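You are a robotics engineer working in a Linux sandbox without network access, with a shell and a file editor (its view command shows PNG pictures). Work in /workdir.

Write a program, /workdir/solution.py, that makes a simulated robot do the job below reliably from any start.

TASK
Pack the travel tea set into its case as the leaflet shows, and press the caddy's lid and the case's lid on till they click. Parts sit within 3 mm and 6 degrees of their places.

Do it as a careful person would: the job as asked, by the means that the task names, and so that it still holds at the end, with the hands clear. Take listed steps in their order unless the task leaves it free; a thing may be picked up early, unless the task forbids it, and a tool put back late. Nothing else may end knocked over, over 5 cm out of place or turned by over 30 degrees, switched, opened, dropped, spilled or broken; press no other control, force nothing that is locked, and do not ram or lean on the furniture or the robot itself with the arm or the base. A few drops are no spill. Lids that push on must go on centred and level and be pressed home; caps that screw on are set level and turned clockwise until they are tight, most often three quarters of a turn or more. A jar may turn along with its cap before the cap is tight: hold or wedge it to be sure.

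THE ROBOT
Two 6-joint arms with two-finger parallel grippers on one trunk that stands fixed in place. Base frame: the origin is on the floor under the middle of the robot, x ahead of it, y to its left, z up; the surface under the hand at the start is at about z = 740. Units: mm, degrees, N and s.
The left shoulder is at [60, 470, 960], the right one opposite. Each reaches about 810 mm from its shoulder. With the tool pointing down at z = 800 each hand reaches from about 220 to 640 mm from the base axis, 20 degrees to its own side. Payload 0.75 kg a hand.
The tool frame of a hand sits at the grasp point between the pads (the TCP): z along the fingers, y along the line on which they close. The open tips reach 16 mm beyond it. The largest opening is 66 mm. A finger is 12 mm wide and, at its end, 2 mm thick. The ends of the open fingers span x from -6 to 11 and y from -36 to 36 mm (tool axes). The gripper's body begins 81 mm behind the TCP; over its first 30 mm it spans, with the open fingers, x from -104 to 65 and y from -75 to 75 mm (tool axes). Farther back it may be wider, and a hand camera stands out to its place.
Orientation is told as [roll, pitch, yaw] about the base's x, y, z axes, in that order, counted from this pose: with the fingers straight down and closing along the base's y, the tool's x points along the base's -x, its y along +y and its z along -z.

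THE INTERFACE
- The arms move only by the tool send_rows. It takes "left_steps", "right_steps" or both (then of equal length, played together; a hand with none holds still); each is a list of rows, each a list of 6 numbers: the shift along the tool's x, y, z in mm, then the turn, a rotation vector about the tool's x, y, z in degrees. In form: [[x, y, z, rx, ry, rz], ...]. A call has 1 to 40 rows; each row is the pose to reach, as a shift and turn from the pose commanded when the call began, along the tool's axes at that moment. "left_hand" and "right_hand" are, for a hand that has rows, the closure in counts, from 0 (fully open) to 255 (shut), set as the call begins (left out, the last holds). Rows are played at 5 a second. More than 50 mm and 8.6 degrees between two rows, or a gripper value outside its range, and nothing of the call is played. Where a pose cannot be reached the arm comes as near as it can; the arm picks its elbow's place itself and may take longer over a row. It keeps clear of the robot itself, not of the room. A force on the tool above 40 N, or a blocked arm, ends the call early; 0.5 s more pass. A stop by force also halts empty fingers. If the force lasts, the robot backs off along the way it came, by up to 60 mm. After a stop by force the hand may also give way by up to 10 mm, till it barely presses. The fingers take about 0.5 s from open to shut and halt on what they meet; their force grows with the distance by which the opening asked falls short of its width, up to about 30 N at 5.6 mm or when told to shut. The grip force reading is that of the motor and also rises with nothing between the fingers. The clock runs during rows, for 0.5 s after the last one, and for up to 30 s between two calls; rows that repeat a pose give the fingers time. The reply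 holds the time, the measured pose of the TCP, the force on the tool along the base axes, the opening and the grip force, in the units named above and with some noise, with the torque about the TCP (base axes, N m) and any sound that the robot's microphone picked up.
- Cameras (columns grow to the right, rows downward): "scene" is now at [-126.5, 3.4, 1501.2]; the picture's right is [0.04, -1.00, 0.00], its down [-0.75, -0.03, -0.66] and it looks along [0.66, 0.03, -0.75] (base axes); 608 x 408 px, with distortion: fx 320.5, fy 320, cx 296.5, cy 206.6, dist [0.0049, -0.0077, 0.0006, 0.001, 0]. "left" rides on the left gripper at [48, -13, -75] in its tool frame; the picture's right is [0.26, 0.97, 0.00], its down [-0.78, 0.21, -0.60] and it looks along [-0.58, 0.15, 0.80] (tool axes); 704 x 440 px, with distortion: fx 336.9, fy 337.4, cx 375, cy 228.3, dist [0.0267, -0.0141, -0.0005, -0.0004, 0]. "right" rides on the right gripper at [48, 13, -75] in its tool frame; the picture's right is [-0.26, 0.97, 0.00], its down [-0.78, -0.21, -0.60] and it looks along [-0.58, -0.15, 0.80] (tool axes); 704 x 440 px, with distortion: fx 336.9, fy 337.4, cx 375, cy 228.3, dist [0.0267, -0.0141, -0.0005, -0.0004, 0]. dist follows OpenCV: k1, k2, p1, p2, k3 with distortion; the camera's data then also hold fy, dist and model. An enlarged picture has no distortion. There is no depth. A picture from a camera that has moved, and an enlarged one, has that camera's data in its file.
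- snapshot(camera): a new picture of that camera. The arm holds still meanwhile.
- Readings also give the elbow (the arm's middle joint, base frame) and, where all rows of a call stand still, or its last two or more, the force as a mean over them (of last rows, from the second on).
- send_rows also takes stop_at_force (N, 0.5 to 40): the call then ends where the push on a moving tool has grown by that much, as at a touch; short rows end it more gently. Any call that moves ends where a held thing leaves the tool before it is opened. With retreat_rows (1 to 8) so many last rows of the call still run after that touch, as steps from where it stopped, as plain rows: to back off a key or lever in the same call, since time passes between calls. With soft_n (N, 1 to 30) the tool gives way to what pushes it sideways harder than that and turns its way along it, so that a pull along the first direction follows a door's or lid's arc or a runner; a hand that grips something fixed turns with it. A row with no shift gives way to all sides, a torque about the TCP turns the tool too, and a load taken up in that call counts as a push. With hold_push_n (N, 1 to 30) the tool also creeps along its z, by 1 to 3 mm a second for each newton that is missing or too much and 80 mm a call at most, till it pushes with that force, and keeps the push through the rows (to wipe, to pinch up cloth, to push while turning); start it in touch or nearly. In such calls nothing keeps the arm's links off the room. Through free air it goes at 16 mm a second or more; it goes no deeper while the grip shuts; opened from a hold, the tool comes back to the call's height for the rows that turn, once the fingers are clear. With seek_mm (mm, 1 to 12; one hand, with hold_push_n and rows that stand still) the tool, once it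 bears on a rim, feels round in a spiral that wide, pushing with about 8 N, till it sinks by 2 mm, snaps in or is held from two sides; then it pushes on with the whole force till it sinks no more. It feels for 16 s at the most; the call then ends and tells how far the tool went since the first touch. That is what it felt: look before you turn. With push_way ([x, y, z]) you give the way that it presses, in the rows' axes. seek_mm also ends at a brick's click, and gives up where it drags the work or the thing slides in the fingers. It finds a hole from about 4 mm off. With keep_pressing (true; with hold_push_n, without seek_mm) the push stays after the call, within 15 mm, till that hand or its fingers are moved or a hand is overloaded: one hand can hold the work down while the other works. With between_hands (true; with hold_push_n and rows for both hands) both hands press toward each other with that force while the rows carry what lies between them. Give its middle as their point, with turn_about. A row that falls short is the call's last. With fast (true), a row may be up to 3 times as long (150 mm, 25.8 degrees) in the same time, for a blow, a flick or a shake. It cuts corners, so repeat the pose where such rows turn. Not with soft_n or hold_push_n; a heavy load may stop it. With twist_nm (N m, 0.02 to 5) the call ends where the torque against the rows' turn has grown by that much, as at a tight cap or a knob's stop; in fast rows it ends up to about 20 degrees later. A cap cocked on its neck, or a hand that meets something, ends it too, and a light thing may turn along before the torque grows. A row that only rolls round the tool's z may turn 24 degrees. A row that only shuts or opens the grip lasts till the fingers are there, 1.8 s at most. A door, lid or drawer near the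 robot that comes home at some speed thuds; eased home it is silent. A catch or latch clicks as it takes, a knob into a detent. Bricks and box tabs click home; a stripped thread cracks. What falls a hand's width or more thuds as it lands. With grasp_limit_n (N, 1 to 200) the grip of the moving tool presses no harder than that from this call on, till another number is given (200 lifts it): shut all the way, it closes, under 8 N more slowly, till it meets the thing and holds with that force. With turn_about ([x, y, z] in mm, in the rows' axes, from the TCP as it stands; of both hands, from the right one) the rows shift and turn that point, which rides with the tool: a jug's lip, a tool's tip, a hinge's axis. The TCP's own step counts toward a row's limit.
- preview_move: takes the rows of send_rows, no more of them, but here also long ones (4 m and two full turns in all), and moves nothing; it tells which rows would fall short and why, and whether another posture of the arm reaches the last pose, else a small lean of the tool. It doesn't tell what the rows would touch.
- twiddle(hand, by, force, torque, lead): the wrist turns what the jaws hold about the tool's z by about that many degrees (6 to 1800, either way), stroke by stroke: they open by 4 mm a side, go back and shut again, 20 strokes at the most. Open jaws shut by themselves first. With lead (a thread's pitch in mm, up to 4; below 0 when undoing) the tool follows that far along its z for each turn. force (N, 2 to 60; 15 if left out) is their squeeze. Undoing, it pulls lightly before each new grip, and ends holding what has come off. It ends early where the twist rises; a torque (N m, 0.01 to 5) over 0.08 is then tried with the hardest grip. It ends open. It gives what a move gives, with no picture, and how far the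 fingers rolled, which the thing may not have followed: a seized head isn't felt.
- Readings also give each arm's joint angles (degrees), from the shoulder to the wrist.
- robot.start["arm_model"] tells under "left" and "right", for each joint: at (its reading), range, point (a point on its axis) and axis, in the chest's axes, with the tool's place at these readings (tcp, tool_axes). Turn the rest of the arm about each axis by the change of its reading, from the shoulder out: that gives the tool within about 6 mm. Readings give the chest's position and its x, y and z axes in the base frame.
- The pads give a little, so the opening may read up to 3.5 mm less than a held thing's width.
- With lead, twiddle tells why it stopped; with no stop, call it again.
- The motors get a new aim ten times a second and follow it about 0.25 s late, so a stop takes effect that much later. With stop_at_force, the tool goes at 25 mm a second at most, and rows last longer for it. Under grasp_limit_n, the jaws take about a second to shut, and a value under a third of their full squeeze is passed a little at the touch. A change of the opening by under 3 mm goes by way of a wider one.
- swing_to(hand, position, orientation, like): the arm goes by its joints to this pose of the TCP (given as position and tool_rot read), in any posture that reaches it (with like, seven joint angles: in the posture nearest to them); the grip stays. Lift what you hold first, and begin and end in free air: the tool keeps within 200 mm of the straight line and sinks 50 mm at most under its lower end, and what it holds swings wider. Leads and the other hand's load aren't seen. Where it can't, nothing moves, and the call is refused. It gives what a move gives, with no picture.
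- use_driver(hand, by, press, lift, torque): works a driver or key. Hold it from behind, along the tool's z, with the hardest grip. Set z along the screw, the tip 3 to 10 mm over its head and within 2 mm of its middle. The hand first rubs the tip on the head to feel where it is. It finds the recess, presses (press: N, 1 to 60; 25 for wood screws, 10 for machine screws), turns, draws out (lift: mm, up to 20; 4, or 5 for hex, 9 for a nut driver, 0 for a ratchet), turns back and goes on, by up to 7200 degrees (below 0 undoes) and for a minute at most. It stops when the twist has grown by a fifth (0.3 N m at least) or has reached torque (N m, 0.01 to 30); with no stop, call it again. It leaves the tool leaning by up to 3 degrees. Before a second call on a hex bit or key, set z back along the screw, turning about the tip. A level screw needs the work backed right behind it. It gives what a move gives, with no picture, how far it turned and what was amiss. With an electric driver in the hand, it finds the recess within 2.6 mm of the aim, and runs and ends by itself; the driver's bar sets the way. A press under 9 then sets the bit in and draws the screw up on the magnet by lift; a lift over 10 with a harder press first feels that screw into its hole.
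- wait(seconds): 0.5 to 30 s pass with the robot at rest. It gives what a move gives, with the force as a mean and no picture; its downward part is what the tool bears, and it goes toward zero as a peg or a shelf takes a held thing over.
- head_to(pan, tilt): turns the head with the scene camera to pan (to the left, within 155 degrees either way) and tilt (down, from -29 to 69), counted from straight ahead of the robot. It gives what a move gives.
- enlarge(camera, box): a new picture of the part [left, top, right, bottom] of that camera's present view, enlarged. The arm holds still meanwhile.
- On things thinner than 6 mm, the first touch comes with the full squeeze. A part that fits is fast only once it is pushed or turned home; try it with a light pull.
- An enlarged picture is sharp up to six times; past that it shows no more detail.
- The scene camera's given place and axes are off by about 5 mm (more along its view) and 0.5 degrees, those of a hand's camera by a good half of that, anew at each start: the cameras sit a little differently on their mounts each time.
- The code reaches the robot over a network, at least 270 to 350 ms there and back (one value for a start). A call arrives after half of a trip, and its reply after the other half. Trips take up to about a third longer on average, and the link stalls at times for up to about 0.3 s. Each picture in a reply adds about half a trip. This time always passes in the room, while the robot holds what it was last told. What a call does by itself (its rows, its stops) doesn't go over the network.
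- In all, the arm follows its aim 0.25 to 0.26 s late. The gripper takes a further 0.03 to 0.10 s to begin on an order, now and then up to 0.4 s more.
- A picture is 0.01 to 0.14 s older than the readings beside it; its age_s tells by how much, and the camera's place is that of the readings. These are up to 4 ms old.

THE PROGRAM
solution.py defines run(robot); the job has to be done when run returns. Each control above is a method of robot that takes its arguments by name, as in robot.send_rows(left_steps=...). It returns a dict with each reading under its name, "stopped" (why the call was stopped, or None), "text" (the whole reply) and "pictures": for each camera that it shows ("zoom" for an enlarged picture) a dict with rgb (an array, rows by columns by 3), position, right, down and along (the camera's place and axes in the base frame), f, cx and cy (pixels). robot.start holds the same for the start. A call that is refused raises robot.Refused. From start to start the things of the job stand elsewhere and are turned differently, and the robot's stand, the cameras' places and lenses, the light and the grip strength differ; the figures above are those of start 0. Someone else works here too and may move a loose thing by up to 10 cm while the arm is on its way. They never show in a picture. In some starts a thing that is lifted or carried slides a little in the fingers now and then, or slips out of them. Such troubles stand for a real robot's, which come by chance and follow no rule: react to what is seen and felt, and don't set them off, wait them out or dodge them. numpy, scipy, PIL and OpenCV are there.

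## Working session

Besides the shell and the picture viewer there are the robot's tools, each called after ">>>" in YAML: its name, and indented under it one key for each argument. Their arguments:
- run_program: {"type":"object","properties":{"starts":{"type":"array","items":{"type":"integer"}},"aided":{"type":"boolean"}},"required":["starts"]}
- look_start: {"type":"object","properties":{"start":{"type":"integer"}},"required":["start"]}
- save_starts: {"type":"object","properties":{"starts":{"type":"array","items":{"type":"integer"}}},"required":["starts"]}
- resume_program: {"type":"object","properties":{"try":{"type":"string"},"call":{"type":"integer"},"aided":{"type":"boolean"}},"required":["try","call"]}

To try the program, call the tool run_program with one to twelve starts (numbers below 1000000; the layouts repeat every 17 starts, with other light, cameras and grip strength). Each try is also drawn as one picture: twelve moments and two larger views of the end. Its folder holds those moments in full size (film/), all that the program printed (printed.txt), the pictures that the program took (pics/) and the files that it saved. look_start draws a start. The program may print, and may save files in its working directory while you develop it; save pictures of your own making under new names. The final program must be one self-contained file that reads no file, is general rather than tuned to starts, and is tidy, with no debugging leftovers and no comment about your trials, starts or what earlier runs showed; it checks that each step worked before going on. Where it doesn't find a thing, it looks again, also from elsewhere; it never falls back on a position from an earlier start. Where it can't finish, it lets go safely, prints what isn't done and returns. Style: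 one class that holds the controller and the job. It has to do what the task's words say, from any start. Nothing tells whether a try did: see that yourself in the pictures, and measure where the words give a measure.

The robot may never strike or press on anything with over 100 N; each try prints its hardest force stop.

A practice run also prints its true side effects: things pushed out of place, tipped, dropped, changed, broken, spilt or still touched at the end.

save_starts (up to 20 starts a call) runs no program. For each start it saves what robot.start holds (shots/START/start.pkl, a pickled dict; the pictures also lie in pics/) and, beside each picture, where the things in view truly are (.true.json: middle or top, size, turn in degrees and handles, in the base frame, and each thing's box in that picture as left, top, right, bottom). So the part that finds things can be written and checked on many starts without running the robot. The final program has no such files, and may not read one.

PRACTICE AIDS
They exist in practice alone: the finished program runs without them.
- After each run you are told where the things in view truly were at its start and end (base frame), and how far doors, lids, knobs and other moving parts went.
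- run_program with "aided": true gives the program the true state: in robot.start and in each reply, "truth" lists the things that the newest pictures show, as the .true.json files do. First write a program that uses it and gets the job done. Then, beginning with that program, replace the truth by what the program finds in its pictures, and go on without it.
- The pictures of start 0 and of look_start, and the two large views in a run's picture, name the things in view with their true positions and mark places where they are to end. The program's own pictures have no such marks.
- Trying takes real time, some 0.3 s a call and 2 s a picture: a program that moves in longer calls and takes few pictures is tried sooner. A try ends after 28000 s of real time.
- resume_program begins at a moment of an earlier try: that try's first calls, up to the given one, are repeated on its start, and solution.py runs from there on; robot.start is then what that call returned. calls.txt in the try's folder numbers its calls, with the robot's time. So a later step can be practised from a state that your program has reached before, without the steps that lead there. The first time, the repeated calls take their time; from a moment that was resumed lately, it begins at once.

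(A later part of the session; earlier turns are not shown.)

```bash
cd /workdir && cat p6_job.py
```

```text
# ---------------------------------------------------------------- grips and steps

FULL_OPENING = 66.0

# The spot on a part where the fingers bear (they close along its y), how far the tips reach below
# that, how thick the part is there, and how wide the fingers stand before and after they hold it.
Grip = namedtuple('Grip', 'spot depth width before after')


def grips(height, *rest, offset=0):
    return [Grip(upright(0, y, height), *rest) for y in sorted({offset, -offset})]


def web_grips():
    """The case is taken by the foam between two of its wells."""
    for (*first, near, _), (*second, far, _) in permutations(WELLS.values(), 2):
        way = np.subtract(second, first)
        width = norm(way) - near - far
        if width < 45:
            spot = upright(*first + unit(way) * (near + width / 2), FOAM_TOP - 4, np.arctan2(way[1], way[0]) / RAD - 90)
            yield Grip(spot, 5, width, width + 16, width + 14)


GRIPS = {
    'case': list(web_grips()),
    'pitcher': grips(50, 10, 2.5, 18, 9, offset=34.8),
    'teapot': grips(40, 4, 7.5, 20, 13, offset=33.2),
    'strainer': grips(29, 7, 7.3, 20, 12, offset=28.9),
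    'teapot lid': grips(24, 6, 15, 36, 26),
    'cup': grips(29, 8, 52, 66, 59),
    'caddy': grips(42, 7, 44, 62, 50),
    'caddy lid': grips(10, 5.5, 46, 62, 54),
    'scoop': grips(14, 4.5, 2.5, 13, 8, offset=9.75),
    'persimmon': grips(12, 3, 38, 56, 43),
    'case lid': grips(86, 13, 16, 44, 36),
}
EMPTY = 0.9                                         # the opening below which nothing is held
WEIGHTS = {'case': 3.0, 'case lid': 3.8}            # N that the arm bears; the other parts hardly count
SKEWS = {'case': 10, 'case lid': 13, 'scoop': 13}   # how far askew the fingers may take these, to reach them

# Where a part goes, the height of its foot in the case, how far above that seat it first meets what
# takes it in, how far above the seat it is let go, and how closely it follows the part below it.
Step = namedtuple('Step', 'kind place foot entry drop follow', defaults=[0])
PLACES = {**{name: well[:2] for name, well in WELLS.items()}, 'slot': SLOT[:2], 'top': (0, 0)}
LEAFLET = [
    Step('pitcher', 'pot', 8, 30, 0.5),
    Step('teapot', 'pot', 27, 36, 1, follow=0.6),
    Step('strainer', 'pot', 38, 29, 13.5, follow=0.7),
    Step('teapot lid', 'pot', 62, 10, 0.5, follow=0.6),
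    *[Step('cup', well, 14.5 + 9.7 * layer, 12, 4.5) for layer in range(3) for well in ('cups 1', 'cups 2')],
    Step('caddy', 'caddy', 8, 30, 0.5),
    Step('caddy lid', 'caddy', 59, 7, 0, follow=1),
    Step('scoop', 'slot', 31, 7, 0.5),
    Step('persimmon', 'persimmon', 24, 14, 6.5),
    Step('case lid', 'top', 30, 8, 0),
]
SNAP_LIDS = ('caddy lid', 'case lid')

# How a part is handled: hold is the tool's pose in the part's frame, and turn is the part's turn,
# which does not show on it, against the place where it goes.
Plan = namedtuple('Plan', 'cost arm grip lean hold turn')


class Setback(Exception):
    """Something went amiss; the step is begun again after a fresh look."""


def paced(start, orders):
    """The same poses, with more between those that lie too far apart for one row."""
    result = []
    for order in orders:
        twist = gap(start, order)
        count = int(max(norm(twist[:3]) / 49, norm(twist[3:]) / 8.4)) + 1
        result += [nudged(start, twist * (k + 1) / count) for k in range(count)]
        start = order
    return result


def at_least(tool, height):
    """The pose, raised to this height if it lies lower."""
    return shifted(tool, Z * max(height - tool[2, 3], 0))


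# ---------------------------------------------------------------- the job

class Packer:
    """Drives the robot through the job."""
    HOME = np.array([365.0, 10.0])   # where both hands reach all over the case from above
    PARKING = np.array([340.0, 450.0, 1070.0])
    LOOKOUTS = [(380, 330, 900), (350, 120, 900), (260, 480, 930), (260, 100, 930), (470, 420, 930), (470, 180, 930)]
    WATCH_POSTS = [(-122, 20, -8), (-75, 15, -3), (-100, 20, -6), (-135, 15, -8), (-60, 15, 0)]   # bearing, lean, turn
    NUDGES = [(0, 0), (0, 0), (1, 0), (-1, 0), (0, 1), (0, -1)]
    MAP_PITCH = 5

    def __init__(self, robot):
        self.robot, self.belief = robot, Belief()
        self.arms = [Arm(self.belief, side, robot.start) for side in ('left', 'right')]
        self.head = Frame(self.belief, pose(), spread(6, 0.6))
        self.case = Thing(self.belief, 'case')
        self.things = [self.case] + [Thing(self.belief, step.kind) for step in LEAFLET]
        self.stacks = {place: [] for place in PLACES}
        self.bare = self.back = None   # the chart of the table
        self.in_work = None            # the part of the present step, once it is chosen

    # ------------------------------------------------------------ the job, step by step

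    def run(self):
        steps = list(LEAFLET)
        try:
            self.persist(self.get_ready)
            while steps:
                self.persist(self.pack, steps[0])
                steps.pop(0)
        except Exception as trouble:
            print(f'Giving up: {trouble}. Not done:', ', '.join(step.kind for step in steps))
        try:
            self.persist(self.clear_hands, tries=3)
        except Setback as setback:
            print(f'The hands are not clear: {setback}.')

    def persist(self, action, *arguments, tries=8):
        """Does something; after a setback it frees the hands, looks at all again and begins anew."""
        for attempt in range(tries):
            try:
                if attempt:
                    self.clear_hands()
                    self.survey()
                return action(*arguments)
            except (Setback, self.robot.Refused) as setback:
                print(f'Setback: {setback}.')
                last = setback
        raise Setback(last)

    def get_ready(self):
        """Finds all the things, and learns from them how each arm's readings err."""
        for arm in self.arms:
            self.match(Picture(self.robot.start['pictures'][arm.side]), arm.camera, arm.tool, fingers(arm.opening))
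            self.swing(arm, self.PARKING * [1, arm.sign, 1])
        self.call('head_to', pan=0, tilt=52)
        self.survey()
        for arm in self.arms:
            for lookout in self.LOOKOUTS[:2]:
                self.look_out(arm, lookout)

    def pack(self, step):
        """Puts the next part in its seat, unless an earlier attempt has left it there."""
        self.bring_case()
        part = self.choose(step)
        if part.parent is not self.case or not self.sits(part, step):
            plan = self.plan(part, shifted(self.seat(step), Z * step.drop))
            if plan is None or plan.lean > 20 and self.plan(part).lean > 10 or plan.arm.skew(part.pose @ plan.hold) > 6:
                self.set_aside(part)
                plan = self.plan(part, shifted(self.seat(step), Z * step.drop))
            self.pick(part, plan)
            self.insert(part, plan, step)
        if part.kind in SNAP_LIDS:
            self.press_home(part)
        off = gap(self.seat(step), part.pose)[:2]
        print(f'Packed the {part.kind}: {norm(off):.1f} mm, {tilt_of(part.pose):.0f} deg off' + ', clicked' * part.snapped)
        self.stacks[step.place].append(part)
        self.in_work = None

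    def choose(self, step):
        """The part for a step: the one in work, looked for in the case if it is not on the table, or the nearest."""
        if self.case.lost:
            raise Setback('the case is not to be seen')
        if self.in_work and (self.in_work.lost or self.in_work.parent is self.case):
            self.search_case(self.in_work, step)
            if not self.in_work.lost:
                return self.in_work
        loose = [thing for thing in self.loose_parts() if thing.kind == step.kind]
        if not loose:
            raise Setback(f'the {step.kind} is not to be seen')
        self.in_work = min(loose, key=lambda thing: norm(thing.place - self.case.place))
        return self.in_work

    def seat(self, step, follow=0):
        """The pose in which a part belongs, or a share of the way from there to the middle of the part below."""
        spot = np.array(PLACES[step.place], float)
        for below in self.stacks[step.place][-1:]:
            spot += follow * (apply(below.local, Z * below.shape.height)[:2] - spot)
        return self.case.pose @ upright(*spot, step.foot)

    def sits(self, part, step, above=0.0):
        """Whether a part lies level in its seat, or at most so far above it. Wells and rims hold most parts centred."""
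        off, tilt = gap(self.seat(step), part.pose), tilt_of(part.pose)
        leeway = 2.2 + 0.3 * part.misses if part.kind in ('cup', 'teapot lid') else 4
        return norm(off[:2]) < leeway and tilt < 5 and -4 < off[2] < above + 4 - tilt * RAD * part.shape.radius / 2

    def bring_case(self):
        """Clears the way for the case and slides it to where both hands work well."""
        if self.case.lost or norm(self.case.place[:2] - self.HOME) < 45 and abs(wrapped(yaw_of(self.case.pose) - 90, 180)) < 25:
            return
        routes = [self.route(self.HOME + [0, aside], lateness) for aside in (0, 25) for lateness in (1, 0.4, 2.5, 0.1, 10)]
        route = min(routes, key=lambda route: sum(thing.shape.radius ** 2 for thing in self.in_the_way(route)))
        swept = np.vstack([apply(where, self.case.shape.outline * share) for where in route for share in (0.3, 0.7, 1.1)])
        for thing in self.in_the_way(route):
            self.set_aside(thing, swept)
        plan = self.plan(self.case, route[-1])
        if plan is None:
            return
        arm = plan.arm
        self.grasp(self.case, plan)
        self.move(arm, *[shifted(where @ plan.hold, Z * 2) for where in route[1:]], speed=70, free=False)
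        self.move(arm, route[-1] @ plan.hold, speed=40, free=False)
        self.let_go(arm)
        self.case.reset(upright(*self.case.place[:2], TABLE, yaw_of(self.case.pose)), doubt_on_table(4, 3))
        self.inspect(arm, self.case)

    def route(self, end, lateness):
        """Poses that take the case to lie across the robot at the end; it turns early or late on the way."""
        start, yaw = self.case.place[:2], yaw_of(self.case.pose)
        turn = wrapped(90 - yaw, 180)
        return [upright(*start + (end - start) * share ** max(1, 1 / lateness), TABLE, yaw + turn * share ** max(1, lateness))
                for share in np.linspace(0, 1, 15)]

    def in_the_way(self, route):
        def blocks(thing):
            outline = apply(thing.pose, thing.shape.outline)
            rooms = [self.case.shape.distance(apply(inverse(where), outline)).min() for where in route]
            return min(rooms) < min(20, rooms[0] - 1)
        return sorted(filter(blocks, self.loose_parts()), key=lambda thing: thing.place[0])

    def loose_parts(self):
        return [thing for thing in self.things[1:] if thing.parent is None and not thing.lost]

    def set_aside(self, part, keep_clear=(), dig=True):
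        """Moves a part to a free spot within easy reach; first, if need be, what keeps the hand from it."""
        reach = self.plan(part)
        if dig and (reach is None or reach.cost > reach.lean ** 2 / 10 + 200):
            reach = self.plan(part, ignore=self.loose_parts())
            hand = apply(part.pose @ reach.hold, hand_points(reach.grip.before)) if reach else np.zeros((1, 3))
            for thing in self.loose_parts():
                if thing is not part and thing.room(hand) < 5:
                    self.set_aside(thing, np.vstack([hand, *keep_clear]), dig=False)
        reach = self.plan(part)
        if reach is None:
            raise Setback(f'the {part.kind} is out of reach')
        for spot in self.free_spots(part, reach.arm, keep_clear):
            plan = self.plan(part, spot)
            if plan and plan.cost < reach.cost + 150:
                self.pick(part, plan)
                return self.set_down(plan.arm, spot @ plan.turn)
        raise Setback(f'there is no room for the {part.kind}')

    # ------------------------------------------------------------ handling

    def grasp(self, part, plan):
        """Closes in on a part, looking twice, and shuts the fingers on it."""
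        if plan is None:
            raise Setback(f'there is no way to take the {part.kind}')
        arm, grip = plan.arm, plan.grip

        def above(up):
            tool = part.pose @ plan.hold
            return arm.eased(shifted(tool, Z * (part.top - tool[2, 3] + up)))
        self.hover(arm, above(55))
        self.inspect(arm, part)
        self.come_down(arm, at_least(above(12), self.clearance(arm, above(12), margin=4, ground=TABLE)), speed=100)
        self.inspect(arm, part)
        self.move(arm, above(3), speed=40, opening=grip.before)
        self.settle(arm, above(3), 0.7)
        goal = arm.eased(part.pose @ plan.hold)
        self.move(arm, goal, speed=40)
        self.settle(arm, goal, 0.7, tries=2)
        self.settle(arm, goal, 1.3, tries=2)
        if norm(gap(arm.tool.pose, goal)[:3]) > 5:
            raise Setback(f'the fingers did not get down round the {part.kind}')
        self.set_fingers(arm, 0)
        if arm.opening < EMPTY or abs(arm.opening - grip.width) > 7:
            self.set_fingers(arm, grip.before)
            raise Setback(f'the fingers did not close on the {part.kind}')
        arm.load, arm.grip, arm.origin, arm.borne = part, grip, part.pose, WEIGHTS.get(part.kind, 0.0)
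        part.ride_on(arm.tool)
        part.loosen(spread((0.7, 1, 0.7), (3, 2, 1)))

    def pick(self, part, plan):
        self.grasp(part, plan)
        self.move(plan.arm, shifted(plan.arm.tool.pose, Z * 25), speed=60, free=False)
        self.inspect(plan.arm, part)

    def let_go(self, arm):
        """Opens the fingers as far as needed and draws them up and back, to where the camera sees the spot."""
        part, arm.load, arm.borne = arm.load, None, 0.0
        part.ride_on(None)
        self.send(arm, [arm.order_for(arm.joints, 0)] * 2, arm.grip.after)
        self.hover(arm, at_least(arm.tool.pose, part.top + 47), speed=100, alone=False)

    def set_down(self, arm, spot):
        part = arm.load
        self.travel(arm, at_least(spot @ inverse(part.local), self.clearance(arm, spot @ inverse(part.local))))
        with suppress(Setback):
            self.inspect(arm, part)
        if self.lower(arm, spot @ inverse(part.local), (46, 28, 10), speed=60) > 7:
            raise Setback(f'something stands where the {part.kind} was to go')
        self.move(arm, shifted(spot @ inverse(part.local), -Z * 0.5), speed=25, free=False)
        self.let_go(arm)
        part.reset(spot, doubt_on_table(3, 4))
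        self.inspect(arm, part)

    def insert(self, part, plan, step):
        """Lowers the held part into its seat, lets go, and sees that it sits."""
        arm = plan.arm

        def goal(up, nudge=(0, 0), follow=step.follow):
            return shifted(self.seat(step, follow) @ plan.turn @ inverse(part.local), [*nudge, up])
< truncated lines 308-436 >
...> skew or not arm.reaches(tool):
            return np.inf
        points = apply(tool, hand_points(opening))
        rooms = np.array([thing.room(points) for thing in self.things if thing not in but and norm(thing.place - tool[:3, 3]) < 330])
        if np.any(rooms < 0):
            return np.inf
        beyond = np.max(points[:, 0] - 0.35 * (points[:, 2] - TABLE) - np.interp(points[:, 1], *self.back)) + 10
        roll = arm.solve(arm.flange_for(tool))[5]
        return (np.sum(np.maximum(14 - rooms, 0) ** 2) + max(beyond, 0) * 5 + (roll / 40) ** 2 + extra ** 2
                + max(arm.stretch(tool) - 565, 0) / 2)

    def free_spots(self, part, arm, keep_clear):
        """Places on the table for a part, best first. The case's lid keeps its turn; the scoop points at the shoulder."""
        grid = level_grid(TABLE, self.MAP_PITCH)
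        free = np.pad(self.bare, 1)
        rooms = [cv2.distanceTransform(free, cv2.DIST_L2, 5)[1:-1, 1:-1] * self.MAP_PITCH]
        rooms += [thing.distance(grid) for thing in self.things if thing is not part]
        if len(keep_clear):
            rooms.append(KDTree(keep_clear[:, :2]).query(grid[..., :2])[0])
        offsets = grid[:55, :55] - grid[27, 27]
        footprint = part.distance(part.place + offsets) < 0 if part.kind in WEIGHTS else norm(offsets) < part.shape.radius
        room = cv2.erode(np.min(rooms, axis=0), footprint.astype(np.uint8))
        stretch = norm(grid[..., :2] - arm.shoulder[:2])
        cost = np.maximum(40 - room, 0) ** 2 / 5 + np.maximum(np.abs(stretch - 480) - 65, 0) + norm(grid - part.place) / 10
        cost[(room < 18) | (np.abs(stretch - 420) > 160)] = np.inf
        while cost.min() < np.inf:
            spot = grid.reshape(-1, 3)[cost.argmin()]
            cost[norm(grid - spot) < 70] = np.inf
            yield upright(*spot, yaw_of(part.pose) if part.kind in WEIGHTS else np.arctan2(*(spot - arm.shoulder)[1::-1]) / RAD)

    # ------------------------------------------------------------ seeing

    def survey(self):
        """Finds anew all that stands on the table; what the head does not see, the hands look for."""
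        standing = [thing for thing in self.things if thing.parent is None]
        for thing in standing:
            thing.lost = not any(part.kind == 'case lid' for part in self.contents(thing))
        view = Overview(self.panorama(), self.head.pose)
        self.identify(view, self.head)
        self.chart(view)
        for arm, lookout in product(self.arms, self.LOOKOUTS):
            if any(thing.lost for thing in standing):
                self.look_out(arm, lookout)

    def contents(self, holder):
        return [thing for thing in self.things if thing.parent is holder]

    def search_case(self, part, step):
        """Looks for a part where it was left in the case, at its seat, and on the foam."""
        for arm in self.arms:
            places = [part.pose] if part.parent is self.case else []
            self.travel(arm, pose((*self.seat(step)[:2, 3], TABLE + 160), DOWN))
            picture = self.look(arm)
            part.ride_on(None)
            part.lost = True
            self.measure(picture, arm.camera, self.case)
            view = Overview(picture, arm.camera.pose)
            places += [self.seat(step)] + [sighting.pose for sighting in view.sightings(part.kind, 1, TABLE + FOAM_TOP)]
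            for place in places:
                part.reset(inverse(self.case.pose) @ place, spread(3, 4), self.case)
                if self.measure(picture, arm.camera, part, mishap=part.drift()[1]) and part.local[2, 3] > step.foot - 4:
                    part.lost = False
                    return
            part.reset(NOWHERE, spread(1, 1))

    def chart(self, view):
        """Maps where there is table with nothing on it but things of the set, and how far back that goes."""
        grid = level_grid(TABLE, self.MAP_PITCH)
        rays = (self.head.place - grid) / (self.head.place[2] - TABLE)
        bare = view.bare(grid)
        for thing, share in product(self.things, (0, 0.5, 1)):
            if not thing.lost:
                bare |= thing.distance(grid + rays * share * (thing.top - TABLE)) < 12
        self.bare = cv2.medianBlur(bare.astype(np.uint8), 5)
        behind = (self.bare == 0) & (grid[..., 0] > 560) & (self.bare[len(grid) // 2] > 0)
        self.back = grid[0, :, 1], np.where(behind, grid[..., 0], WORK_AREA[1, 0]).min(axis=0)

    def panorama(self):
        """The work area as the head sees it, pieced together from enlarged pictures."""
        whole = Picture(self.robot.snapshot(camera='scene')['pictures']['scene'])
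        if not self.head.local[:3, 3].any():
            self.head.local = whole.camera
        corners = whole.pixels(apply(inverse(whole.camera), list(product(*WORK_AREA.T, (TABLE, TABLE + 60)))))
        low, high = np.maximum(corners.min(axis=0), 0), np.minimum(corners.max(axis=0), whole.size - 1)
        size = (high - low) / [3, 2] + 4
        boxes = [np.r_[corner, corner + size].round().tolist() for corner in product(
            np.linspace(low[0], high[0] - size[0], 3), np.linspace(low[1], high[1] - size[1], 2))]
        return stitched([self.robot.enlarge(camera='scene', box=box)['pictures']['zoom'] for box in boxes])

    def look_out(self, arm, lookout):
        self.travel(arm, pose(np.multiply(lookout, [1, arm.sign, 1]), DOWN))
        self.identify(Overview(self.look(arm), arm.camera.pose), arm.camera)

    def identify(self, view, camera):
        """Pairs what a view shows with the things on the table; only lost ones may have gone far."""
        waiting = [thing for thing in self.things if thing.parent is None]
        taken = [] if self.case.lost else [(self.case.shape, self.case.pose)]
        sightings = [sighting for kind, count in Counter(thing.kind for thing in waiting).items()
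                     for sighting in view.sightings(kind, count, contents=self.contents(self.case) if kind == 'case' else ())]
        for merit, kind, where, seen in sorted(sightings, key=lambda sighting: (sighting.kind != 'case', -sighting.merit)):
            thing = min((thing for thing in waiting if thing.kind == kind), key=lambda thing: norm(thing.place - where[:3, 3]), default=None)
            overlaps = kind != 'case' and any(shape.distance(apply(inverse(other), where[:3, 3])) < 10 for shape, other in taken)
            if merit < 0.35 or thing is None or overlaps:
                continue
            where = where @ thing.shape.twin(inverse(where) @ thing.pose)
            expected, slopes = thing.seen_from(camera)
            off = gap(expected, view.back @ where)
            if off @ np.linalg.solve(self.belief.doubt(slopes) + spread(2, 3), off) > 16:
                if not thing.lost:
                    continue
                thing.reset(where, doubt_on_table(40, 20))
            seen = seen @ thing.shape.twin(inverse(seen) @ expected)
            if self.measure(view.picture, camera, thing, start=seen):
                thing.lost = False
                waiting.remove(thing)
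                taken.append((thing.shape, where))

    def look(self, arm):
        picture = Picture(self.robot.snapshot(camera=arm.side)['pictures'][arm.side])
        arm.joints = arm.solve(picture.camera @ inverse(arm.told_mount))
        return picture

    def inspect(self, arm, *things, glimpse=()):
        """Measures things with a hand's camera; those to glimpse need not show."""
        picture = self.look(arm)
        for thing in (*glimpse, *things):
            usual, mishap = thing.drift()
            thing.loosen(usual)
            if not self.measure(picture, arm.camera, thing, mishap=mishap if thing in things else None) and thing in things:
                raise Setback(f'the {thing.kind} is not where it was')

    def measure(self, picture, camera, thing, **hints):
        back = inverse(camera.pose)
        picture.screens = [(other.shape, back @ other.pose) for other in self.things if other is not thing and not other.lost]
        picture.screens += [(fingers(arm.opening), back @ arm.tool.pose) for arm in self.arms]
        return self.match(picture, camera, thing, thing.shape, 0.35, **hints)

    def match(self, picture, camera, frame, shape, least=0.0, start=None, mishap=None):
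        """Fits a shape where the frame is believed to be, or as far off as a mishap takes it, and learns from that."""
        expected, slopes = frame.seen_from(camera)
        doubt = self.belief.doubt(slopes) + spread(0.4, 0.4)
        fit = picture.fit(shape, expected, doubt, None if start is None else (start, spread(1.5, 1)))
        if mishap is not None:
            wider = doubt + slopes[:, frame.slots] @ mishap @ slopes[:, frame.slots].T
            farther = picture.fit(shape, expected, wider)
            if farther and farther.score > max(fit.score if fit else 0, least) + 0.09:
                frame.loosen(mishap)
                fit, doubt = farther, wider
        if fit is None or fit.score < least:
            return False
        pull = (fit.information + np.linalg.inv(doubt)) @ gap(expected, fit.frame)
        softened = np.linalg.inv(np.eye(6) + fit.information @ spread(0.15, 0.25))
        self.belief.learn(slopes, softened @ fit.information, softened @ pull)
        return True

    # ------------------------------------------------------------ moving

    def other(self, arm):
        return self.arms[arm is self.arms[0]]

    def park(self, arm):
        spot = self.PARKING * [1, arm.sign, 1]
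        if norm(arm.tool.place - spot) > 60:
            self.travel(arm, pose(spot, DOWN))
            self.swing(arm, spot)

    def clearance(self, arm, tool, margin=15, ground=TABLE + 58):
        """The height at which the hand and its load, posed like this, pass over all things, also any newly put there."""
        points = hand_points(arm.opening if arm.load else FULL_OPENING)
        if arm.load:
            points = np.vstack([points, apply(arm.load.local, arm.load.shape.outline)])
        spots = apply(arm.eased(tool), points)
        tops = [np.where(thing.distance(spots) < margin, thing.top, ground) for thing in self.things if thing is not arm.load]
        return tool[2, 3] + margin + np.max(np.array(tops) - spots[:, 2])

    def travel(self, arm, goal, speed=190, alone=True):
        """Goes up, over all that stands in the way, and down to the goal; as a rule the other arm makes room."""
        if alone and goal[2, 3] < self.PARKING[2] - 1 and not self.other(arm).load:
            self.park(self.other(arm))
        start = arm.tool.pose
        steps = [start] + arm.between(start, goal, int(norm(gap(start, goal)[:2]) / 20) + 1)
        height = max(self.clearance(arm, step) for step in steps)
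        corners = [at_least(end, height) for end in (start, goal) if height > end[2, 3] + 1]
        if not arm.load and arm.opening < FULL_OPENING - 2 and height > start[2, 3] + 1:
            self.move(arm, corners.pop(0), speed=speed, free=False)
        self.move(arm, *corners, goal, speed=speed, opening=None if arm.load else FULL_OPENING)

    def hover(self, arm, tool, **how):
        """Travels to this pose, but drawn back toward the camera's side, from where the spot below is seen."""
        spot = shifted(tool, unit(tool[:3, 0] * [1, 1, 0]) * 27)
        self.travel(arm, at_least(spot, self.clearance(arm, spot)), **how)

    def come_down(self, arm, goal, speed):
        """Goes level till it is above the goal, and then straight down."""
        self.move(arm, at_least(goal, arm.tool.place[2]), goal, speed=speed)

    def move(self, arm, *goals, speed=190, opening=None, free=True):
        """Takes the tool through these poses in straight lines; in free air it has to arrive."""
        path = [arm.tool.pose]
        for goal in goals:
            path += arm.between(path[-1], goal, int(norm(gap(path[-1], goal)[:3]) / speed * 5) + 1)
        joints = np.array([arm.joints] + [arm.joints_for(arm.eased(step)) for step in path[1:]])
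        steps = np.diff(joints, axis=0)
        ways = np.sign(steps) * (np.abs(steps) > [0.03, 0.06, 0.08, 0.08, 0.1, 0.15])
        orders = [arm.order_for(*row, -Z * arm.borne) for row in zip(joints[1:], ways)]
        orders += [orders[-1], arm.order_for(joints[-1], 0.3 * ways[-1], -Z * arm.borne)]
        self.send(arm, paced(arm.commanded, orders), opening)
        if free and np.abs(joints[-1] - arm.joints).max() > 4:
            raise Setback(f'the {arm.side} arm did not get where it was sent')

    def settle(self, arm, goal, within=0.4, tries=6):
        """Corrects the pose till the readings agree with it."""
        bias = np.zeros(6)
        for attempt in range(tries):
            miss = gap(arm.tool.pose, arm.eased(goal))
            if norm(miss[:2]) < within and abs(miss[2]) < 3 * within and norm(miss[3:]) < 2 * within:
                break
            bias += 0.3 * miss * bool(attempt)
            self.move(arm, nudged(goal, bias), speed=40)

    def set_fingers(self, arm, opening):
        self.send(arm, [arm.commanded] * 2, opening)

    def swing(self, arm, position):
        self.call('swing_to', hand=arm.side, position=list(position), orientation=[0, 0, 0])
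        arm.commanded = pose(position, DOWN)

    def send(self, arm, orders, opening=None):
        """Plays commanded poses, and sets the opening of the fingers as they begin."""
        grip = {} if opening is None else {arm.side + '_hand': round(255 * (1 - opening / FULL_OPENING))}
        while orders:
            steps = [inverse(arm.commanded) @ order for order in orders[:40]]
            steps = list(takewhile(lambda step: norm(rotvec(step)) < 170, steps))
            reply = self.call('send_rows', **{arm.side + '_steps': [np.r_[step[:3, 3], rotvec(step)].tolist() for step in steps]}, **grip)
            arm.commanded, orders = orders[len(steps) - 1], orders[len(steps):]
            short = any('out of reach' in key for key in reply)
            if reply['stopped'] or short:
                arm.commanded = arm.reading(reply)
            if arm.load and arm.opening < EMPTY:
                part, arm.load, arm.borne = arm.load, None, 0.0
                part.reset(upright(*part.place[:2], TABLE, yaw_of(part.pose)), doubt_on_table(40, 20))
                raise Setback(f'the {part.kind} slipped out of the fingers')
            if reply['stopped'] or short:
                raise Setback(reply['stopped'] or f'the {arm.side} arm fell short')

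    def call(self, control, **arguments):
        reply = getattr(self.robot, control)(**arguments)
        for arm in self.arms:
            before = arm.joints
            arm.note(reply)
            arm.tool.loosen(spread(0.2, 0.06) * min(norm(arm.joints - before) / 40, 1))
        if self.in_work and self.in_work.kind in SNAP_LIDS and 'snap' in str(reply.get('heard')):
            self.in_work.snapped = True
        return reply


def run(robot):
    Packer(robot).run()
```

```bash
cd /workdir && sed -n 300,440p p6_job.py
```

```text
        self.inspect(arm, part)

    def insert(self, part, plan, step):
        """Lowers the held part into its seat, lets go, and sees that it sits."""
        arm = plan.arm

        def goal(up, nudge=(0, 0), follow=step.follow):
            return shifted(self.seat(step, follow) @ plan.turn @ inverse(part.local), [*nudge, up])
        if part.kind == 'case lid':
            self.take_watch(self.other(arm))
            self.travel(arm, goal(70), alone=False)
            self.inspect(arm, part)
        else:
            self.hover(arm, goal(step.entry + 35))
            self.inspect(arm, self.case, part, glimpse=self.stacks[step.place][-1:])
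        for nudge in self.NUDGES:
            if self.hold_cost(arm, goal(step.drop), plan.grip.width, [part] + self.below(self.seat(step)), skew=2) == np.inf:
                raise Setback(f'the {part.kind} hangs askew in the fingers')
            self.come_down(arm, goal(step.entry + 6), speed=70)
            self.look_over(arm, part, step)
            self.move(arm, goal(step.entry + 2, nudge), speed=40)
            self.settle(arm, goal(step.entry + 2, nudge))
            drop = step.drop + np.clip((plan.hold - inverse(part.local))[2, 3], 0, 5) * (step.drop > 1)
            stages = sorted({max(step.entry - depth, drop) for depth in (10, 40)}, reverse=True)
            lag = self.lower(arm, goal(0, nudge), stages, speed=30)
            if lag > 3 and arm.tool.place[2] < goal(drop + 9)[2, 3]:
                self.press(arm, arm.tool.pose, 4)
            elif lag <= 3 and step.place == 'pot':
                self.settle(arm, goal(drop, follow=0), 0.6, tries=3)   # draws the nested parts to the middle of their well
            for thing in [self.case] + self.stacks[step.place]:
                thing.loosen(doubt_on_table(0.5, 0.3))
            self.look_over(arm, part, step)
            if part.snapped or self.sits(part, step, drop):
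                break
        else:
            raise Setback(f'the {part.kind} does not go in')
        self.let_go(arm)
        part.reset(inverse(self.case.pose) @ self.seat(step) @ plan.turn, spread(1.5, 2.5), self.case)
        self.inspect(arm, part, glimpse=[self.case])
        if not part.snapped and not self.sits(part, step):
            part.misses += 1
            raise Setback(f'the {part.kind} does not sit right')

    def take_watch(self, arm):
        """Sets a hand low beside the case, from where it sees how the lid comes down."""
        posts = []
        for bearing, lean, turn in self.WATCH_POSTS:
            place = upright(*self.case.place, bearing * arm.sign) @ pose((-260, 0, 70))
            posts.append(place @ pose(rotation=rot(Z * turn * arm.sign) @ rot(-Y * lean) @ DOWN))
        self.travel(arm, max(posts, key=lambda post: post[0, 3] > 260 and arm.reaches(post)))
        self.inspect(arm, self.case)

    def look_over(self, arm, part, step):
        """Measures a held part against what is to take it in. The case's lid hides that from its own hand."""
        if part.kind != 'case lid':
            return self.inspect(arm, part, glimpse=[self.case] + self.stacks[step.place][-1:])
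        self.inspect(arm, part)
        watcher = self.other(arm)
        picture = self.look(watcher)
        for thing in (self.case, part):
            self.measure(picture, watcher.camera, thing)

    def lower(self, arm, tool, heights, speed):
        """Goes down in stages, so that a part that catches is not forced, and tells how far it stayed behind."""
        for height in heights:
            goal = shifted(tool, Z * height)
            self.move(arm, goal, speed=speed, free=False)
            lag = arm.tool.place[2] - goal[2, 3]
            if lag > 7:
                break
        return lag

    def press(self, arm, tool, force):
        """Bears straight down on what the tool touches at this pose."""
        joints = arm.joints_for(shifted(tool, -Z * 2))
        ways = np.sign(joints - arm.joints_for(tool)) * [0, 1, 1, 0, 0, 0]
        self.send(arm, [arm.order_for(joints, ways, Z * (force - less)) for less in (3, 1, 0, 0)])

    def press_home(self, lid):
        """Presses a lid with the shut fingers, harder and harder, till it clicks."""
        top = upright(*apply(lid.pose, Z * lid.shape.height), yaw_of(lid.pose)) @ pose(rotation=DOWN)
        arm, tool = min(((arm, top @ upright(0, 0, 0, yaw)) for arm in self.arms for yaw in range(0, 360, 90)),
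                        key=lambda choice: self.hold_cost(*choice, 0, [lid], skew=30))
        self.hover(arm, shifted(tool, Z * 50))
        self.inspect(arm, lid)
        tool = arm.eased(pose(apply(lid.pose, Z * lid.shape.height), tool[:3, :3]))
        self.move(arm, shifted(tool, Z * 4), speed=60, opening=0)
        self.settle(arm, shifted(tool, Z * 4), 0.7)
        self.move(arm, shifted(tool, -Z), speed=20, free=False)
        touch = arm.tool.pose
        for force in (8, 14, 19, 23, 27):
            if force < 20 or not lid.snapped:
                self.press(arm, touch, force)
        self.hover(arm, shifted(tool, Z * 50), speed=100)
        self.inspect(arm, lid, glimpse=[self.case])
        if not lid.snapped:
            raise Setback(f'the {lid.kind} did not click')

    def clear_hands(self):
        """Puts back what a hand holds, and parks both."""
        for arm in self.arms:
            if arm.load is self.case:
                self.let_go(arm)
            elif arm.load:
                self.set_down(arm, arm.origin)
            self.park(arm)

    # ------------------------------------------------------------ planning

    def plan(self, part, seat=None, ignore=()):
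        """The least awkward way to take a part and, if a seat is given, to put it there."""
        turns = [upright(0, 0, 0, yaw) for yaw in range(0, 360, part.shape.period or 15)]
        below = [] if seat is None else self.below(seat)
        best = None
        for lean, arm, grip in product(range(0, 51, 5), self.arms, GRIPS[part.kind]):
            cost = lean ** 2 / 10
            if best and cost > best.cost:
                break
            stance = grip.spot @ pose(rotation=rot(-Y * lean) @ DOWN) @ pose(Z * grip.depth)

            def easiest(where, *how):
                costs = [self.hold_cost(arm, where @ turn @ stance, *how) for turn in turns]
                return min(costs), turns[np.argmin(costs)]
            taking, take = easiest(part.pose, grip.before, [*self.below(part.pose), *ignore], SKEWS.get(part.kind, 0))
            putting, put = (0, take) if seat is None or taking == np.inf else easiest(seat, grip.after, [part] + below)
            if cost + taking + putting < (best.cost if best else np.inf):
                best = Plan(cost + taking + putting, arm, grip, lean, take @ stance, put @ inverse(take))
        return best

    def below(self, where):
        return [thing for thing in self.things if thing.distance(where[:3, 3]) < 0]

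    def hold_cost(self, arm, wanted, opening, but, skew=0):
        """How awkward it is to have the tool here, leaning by up to skew more; infinite where it cannot be."""
        tool = arm.eased(wanted) if skew else wanted
        extra = norm(gap(wanted, tool)[3:])
        if extra > skew or not arm.reaches(tool):
            return np.inf
        points = apply(tool, hand_points(opening))
        rooms = np.array([thing.room(points) for thing in self.things if thing not in but and norm(thing.place - tool[:3, 3]) < 330])
        if np.any(rooms < 0):
```

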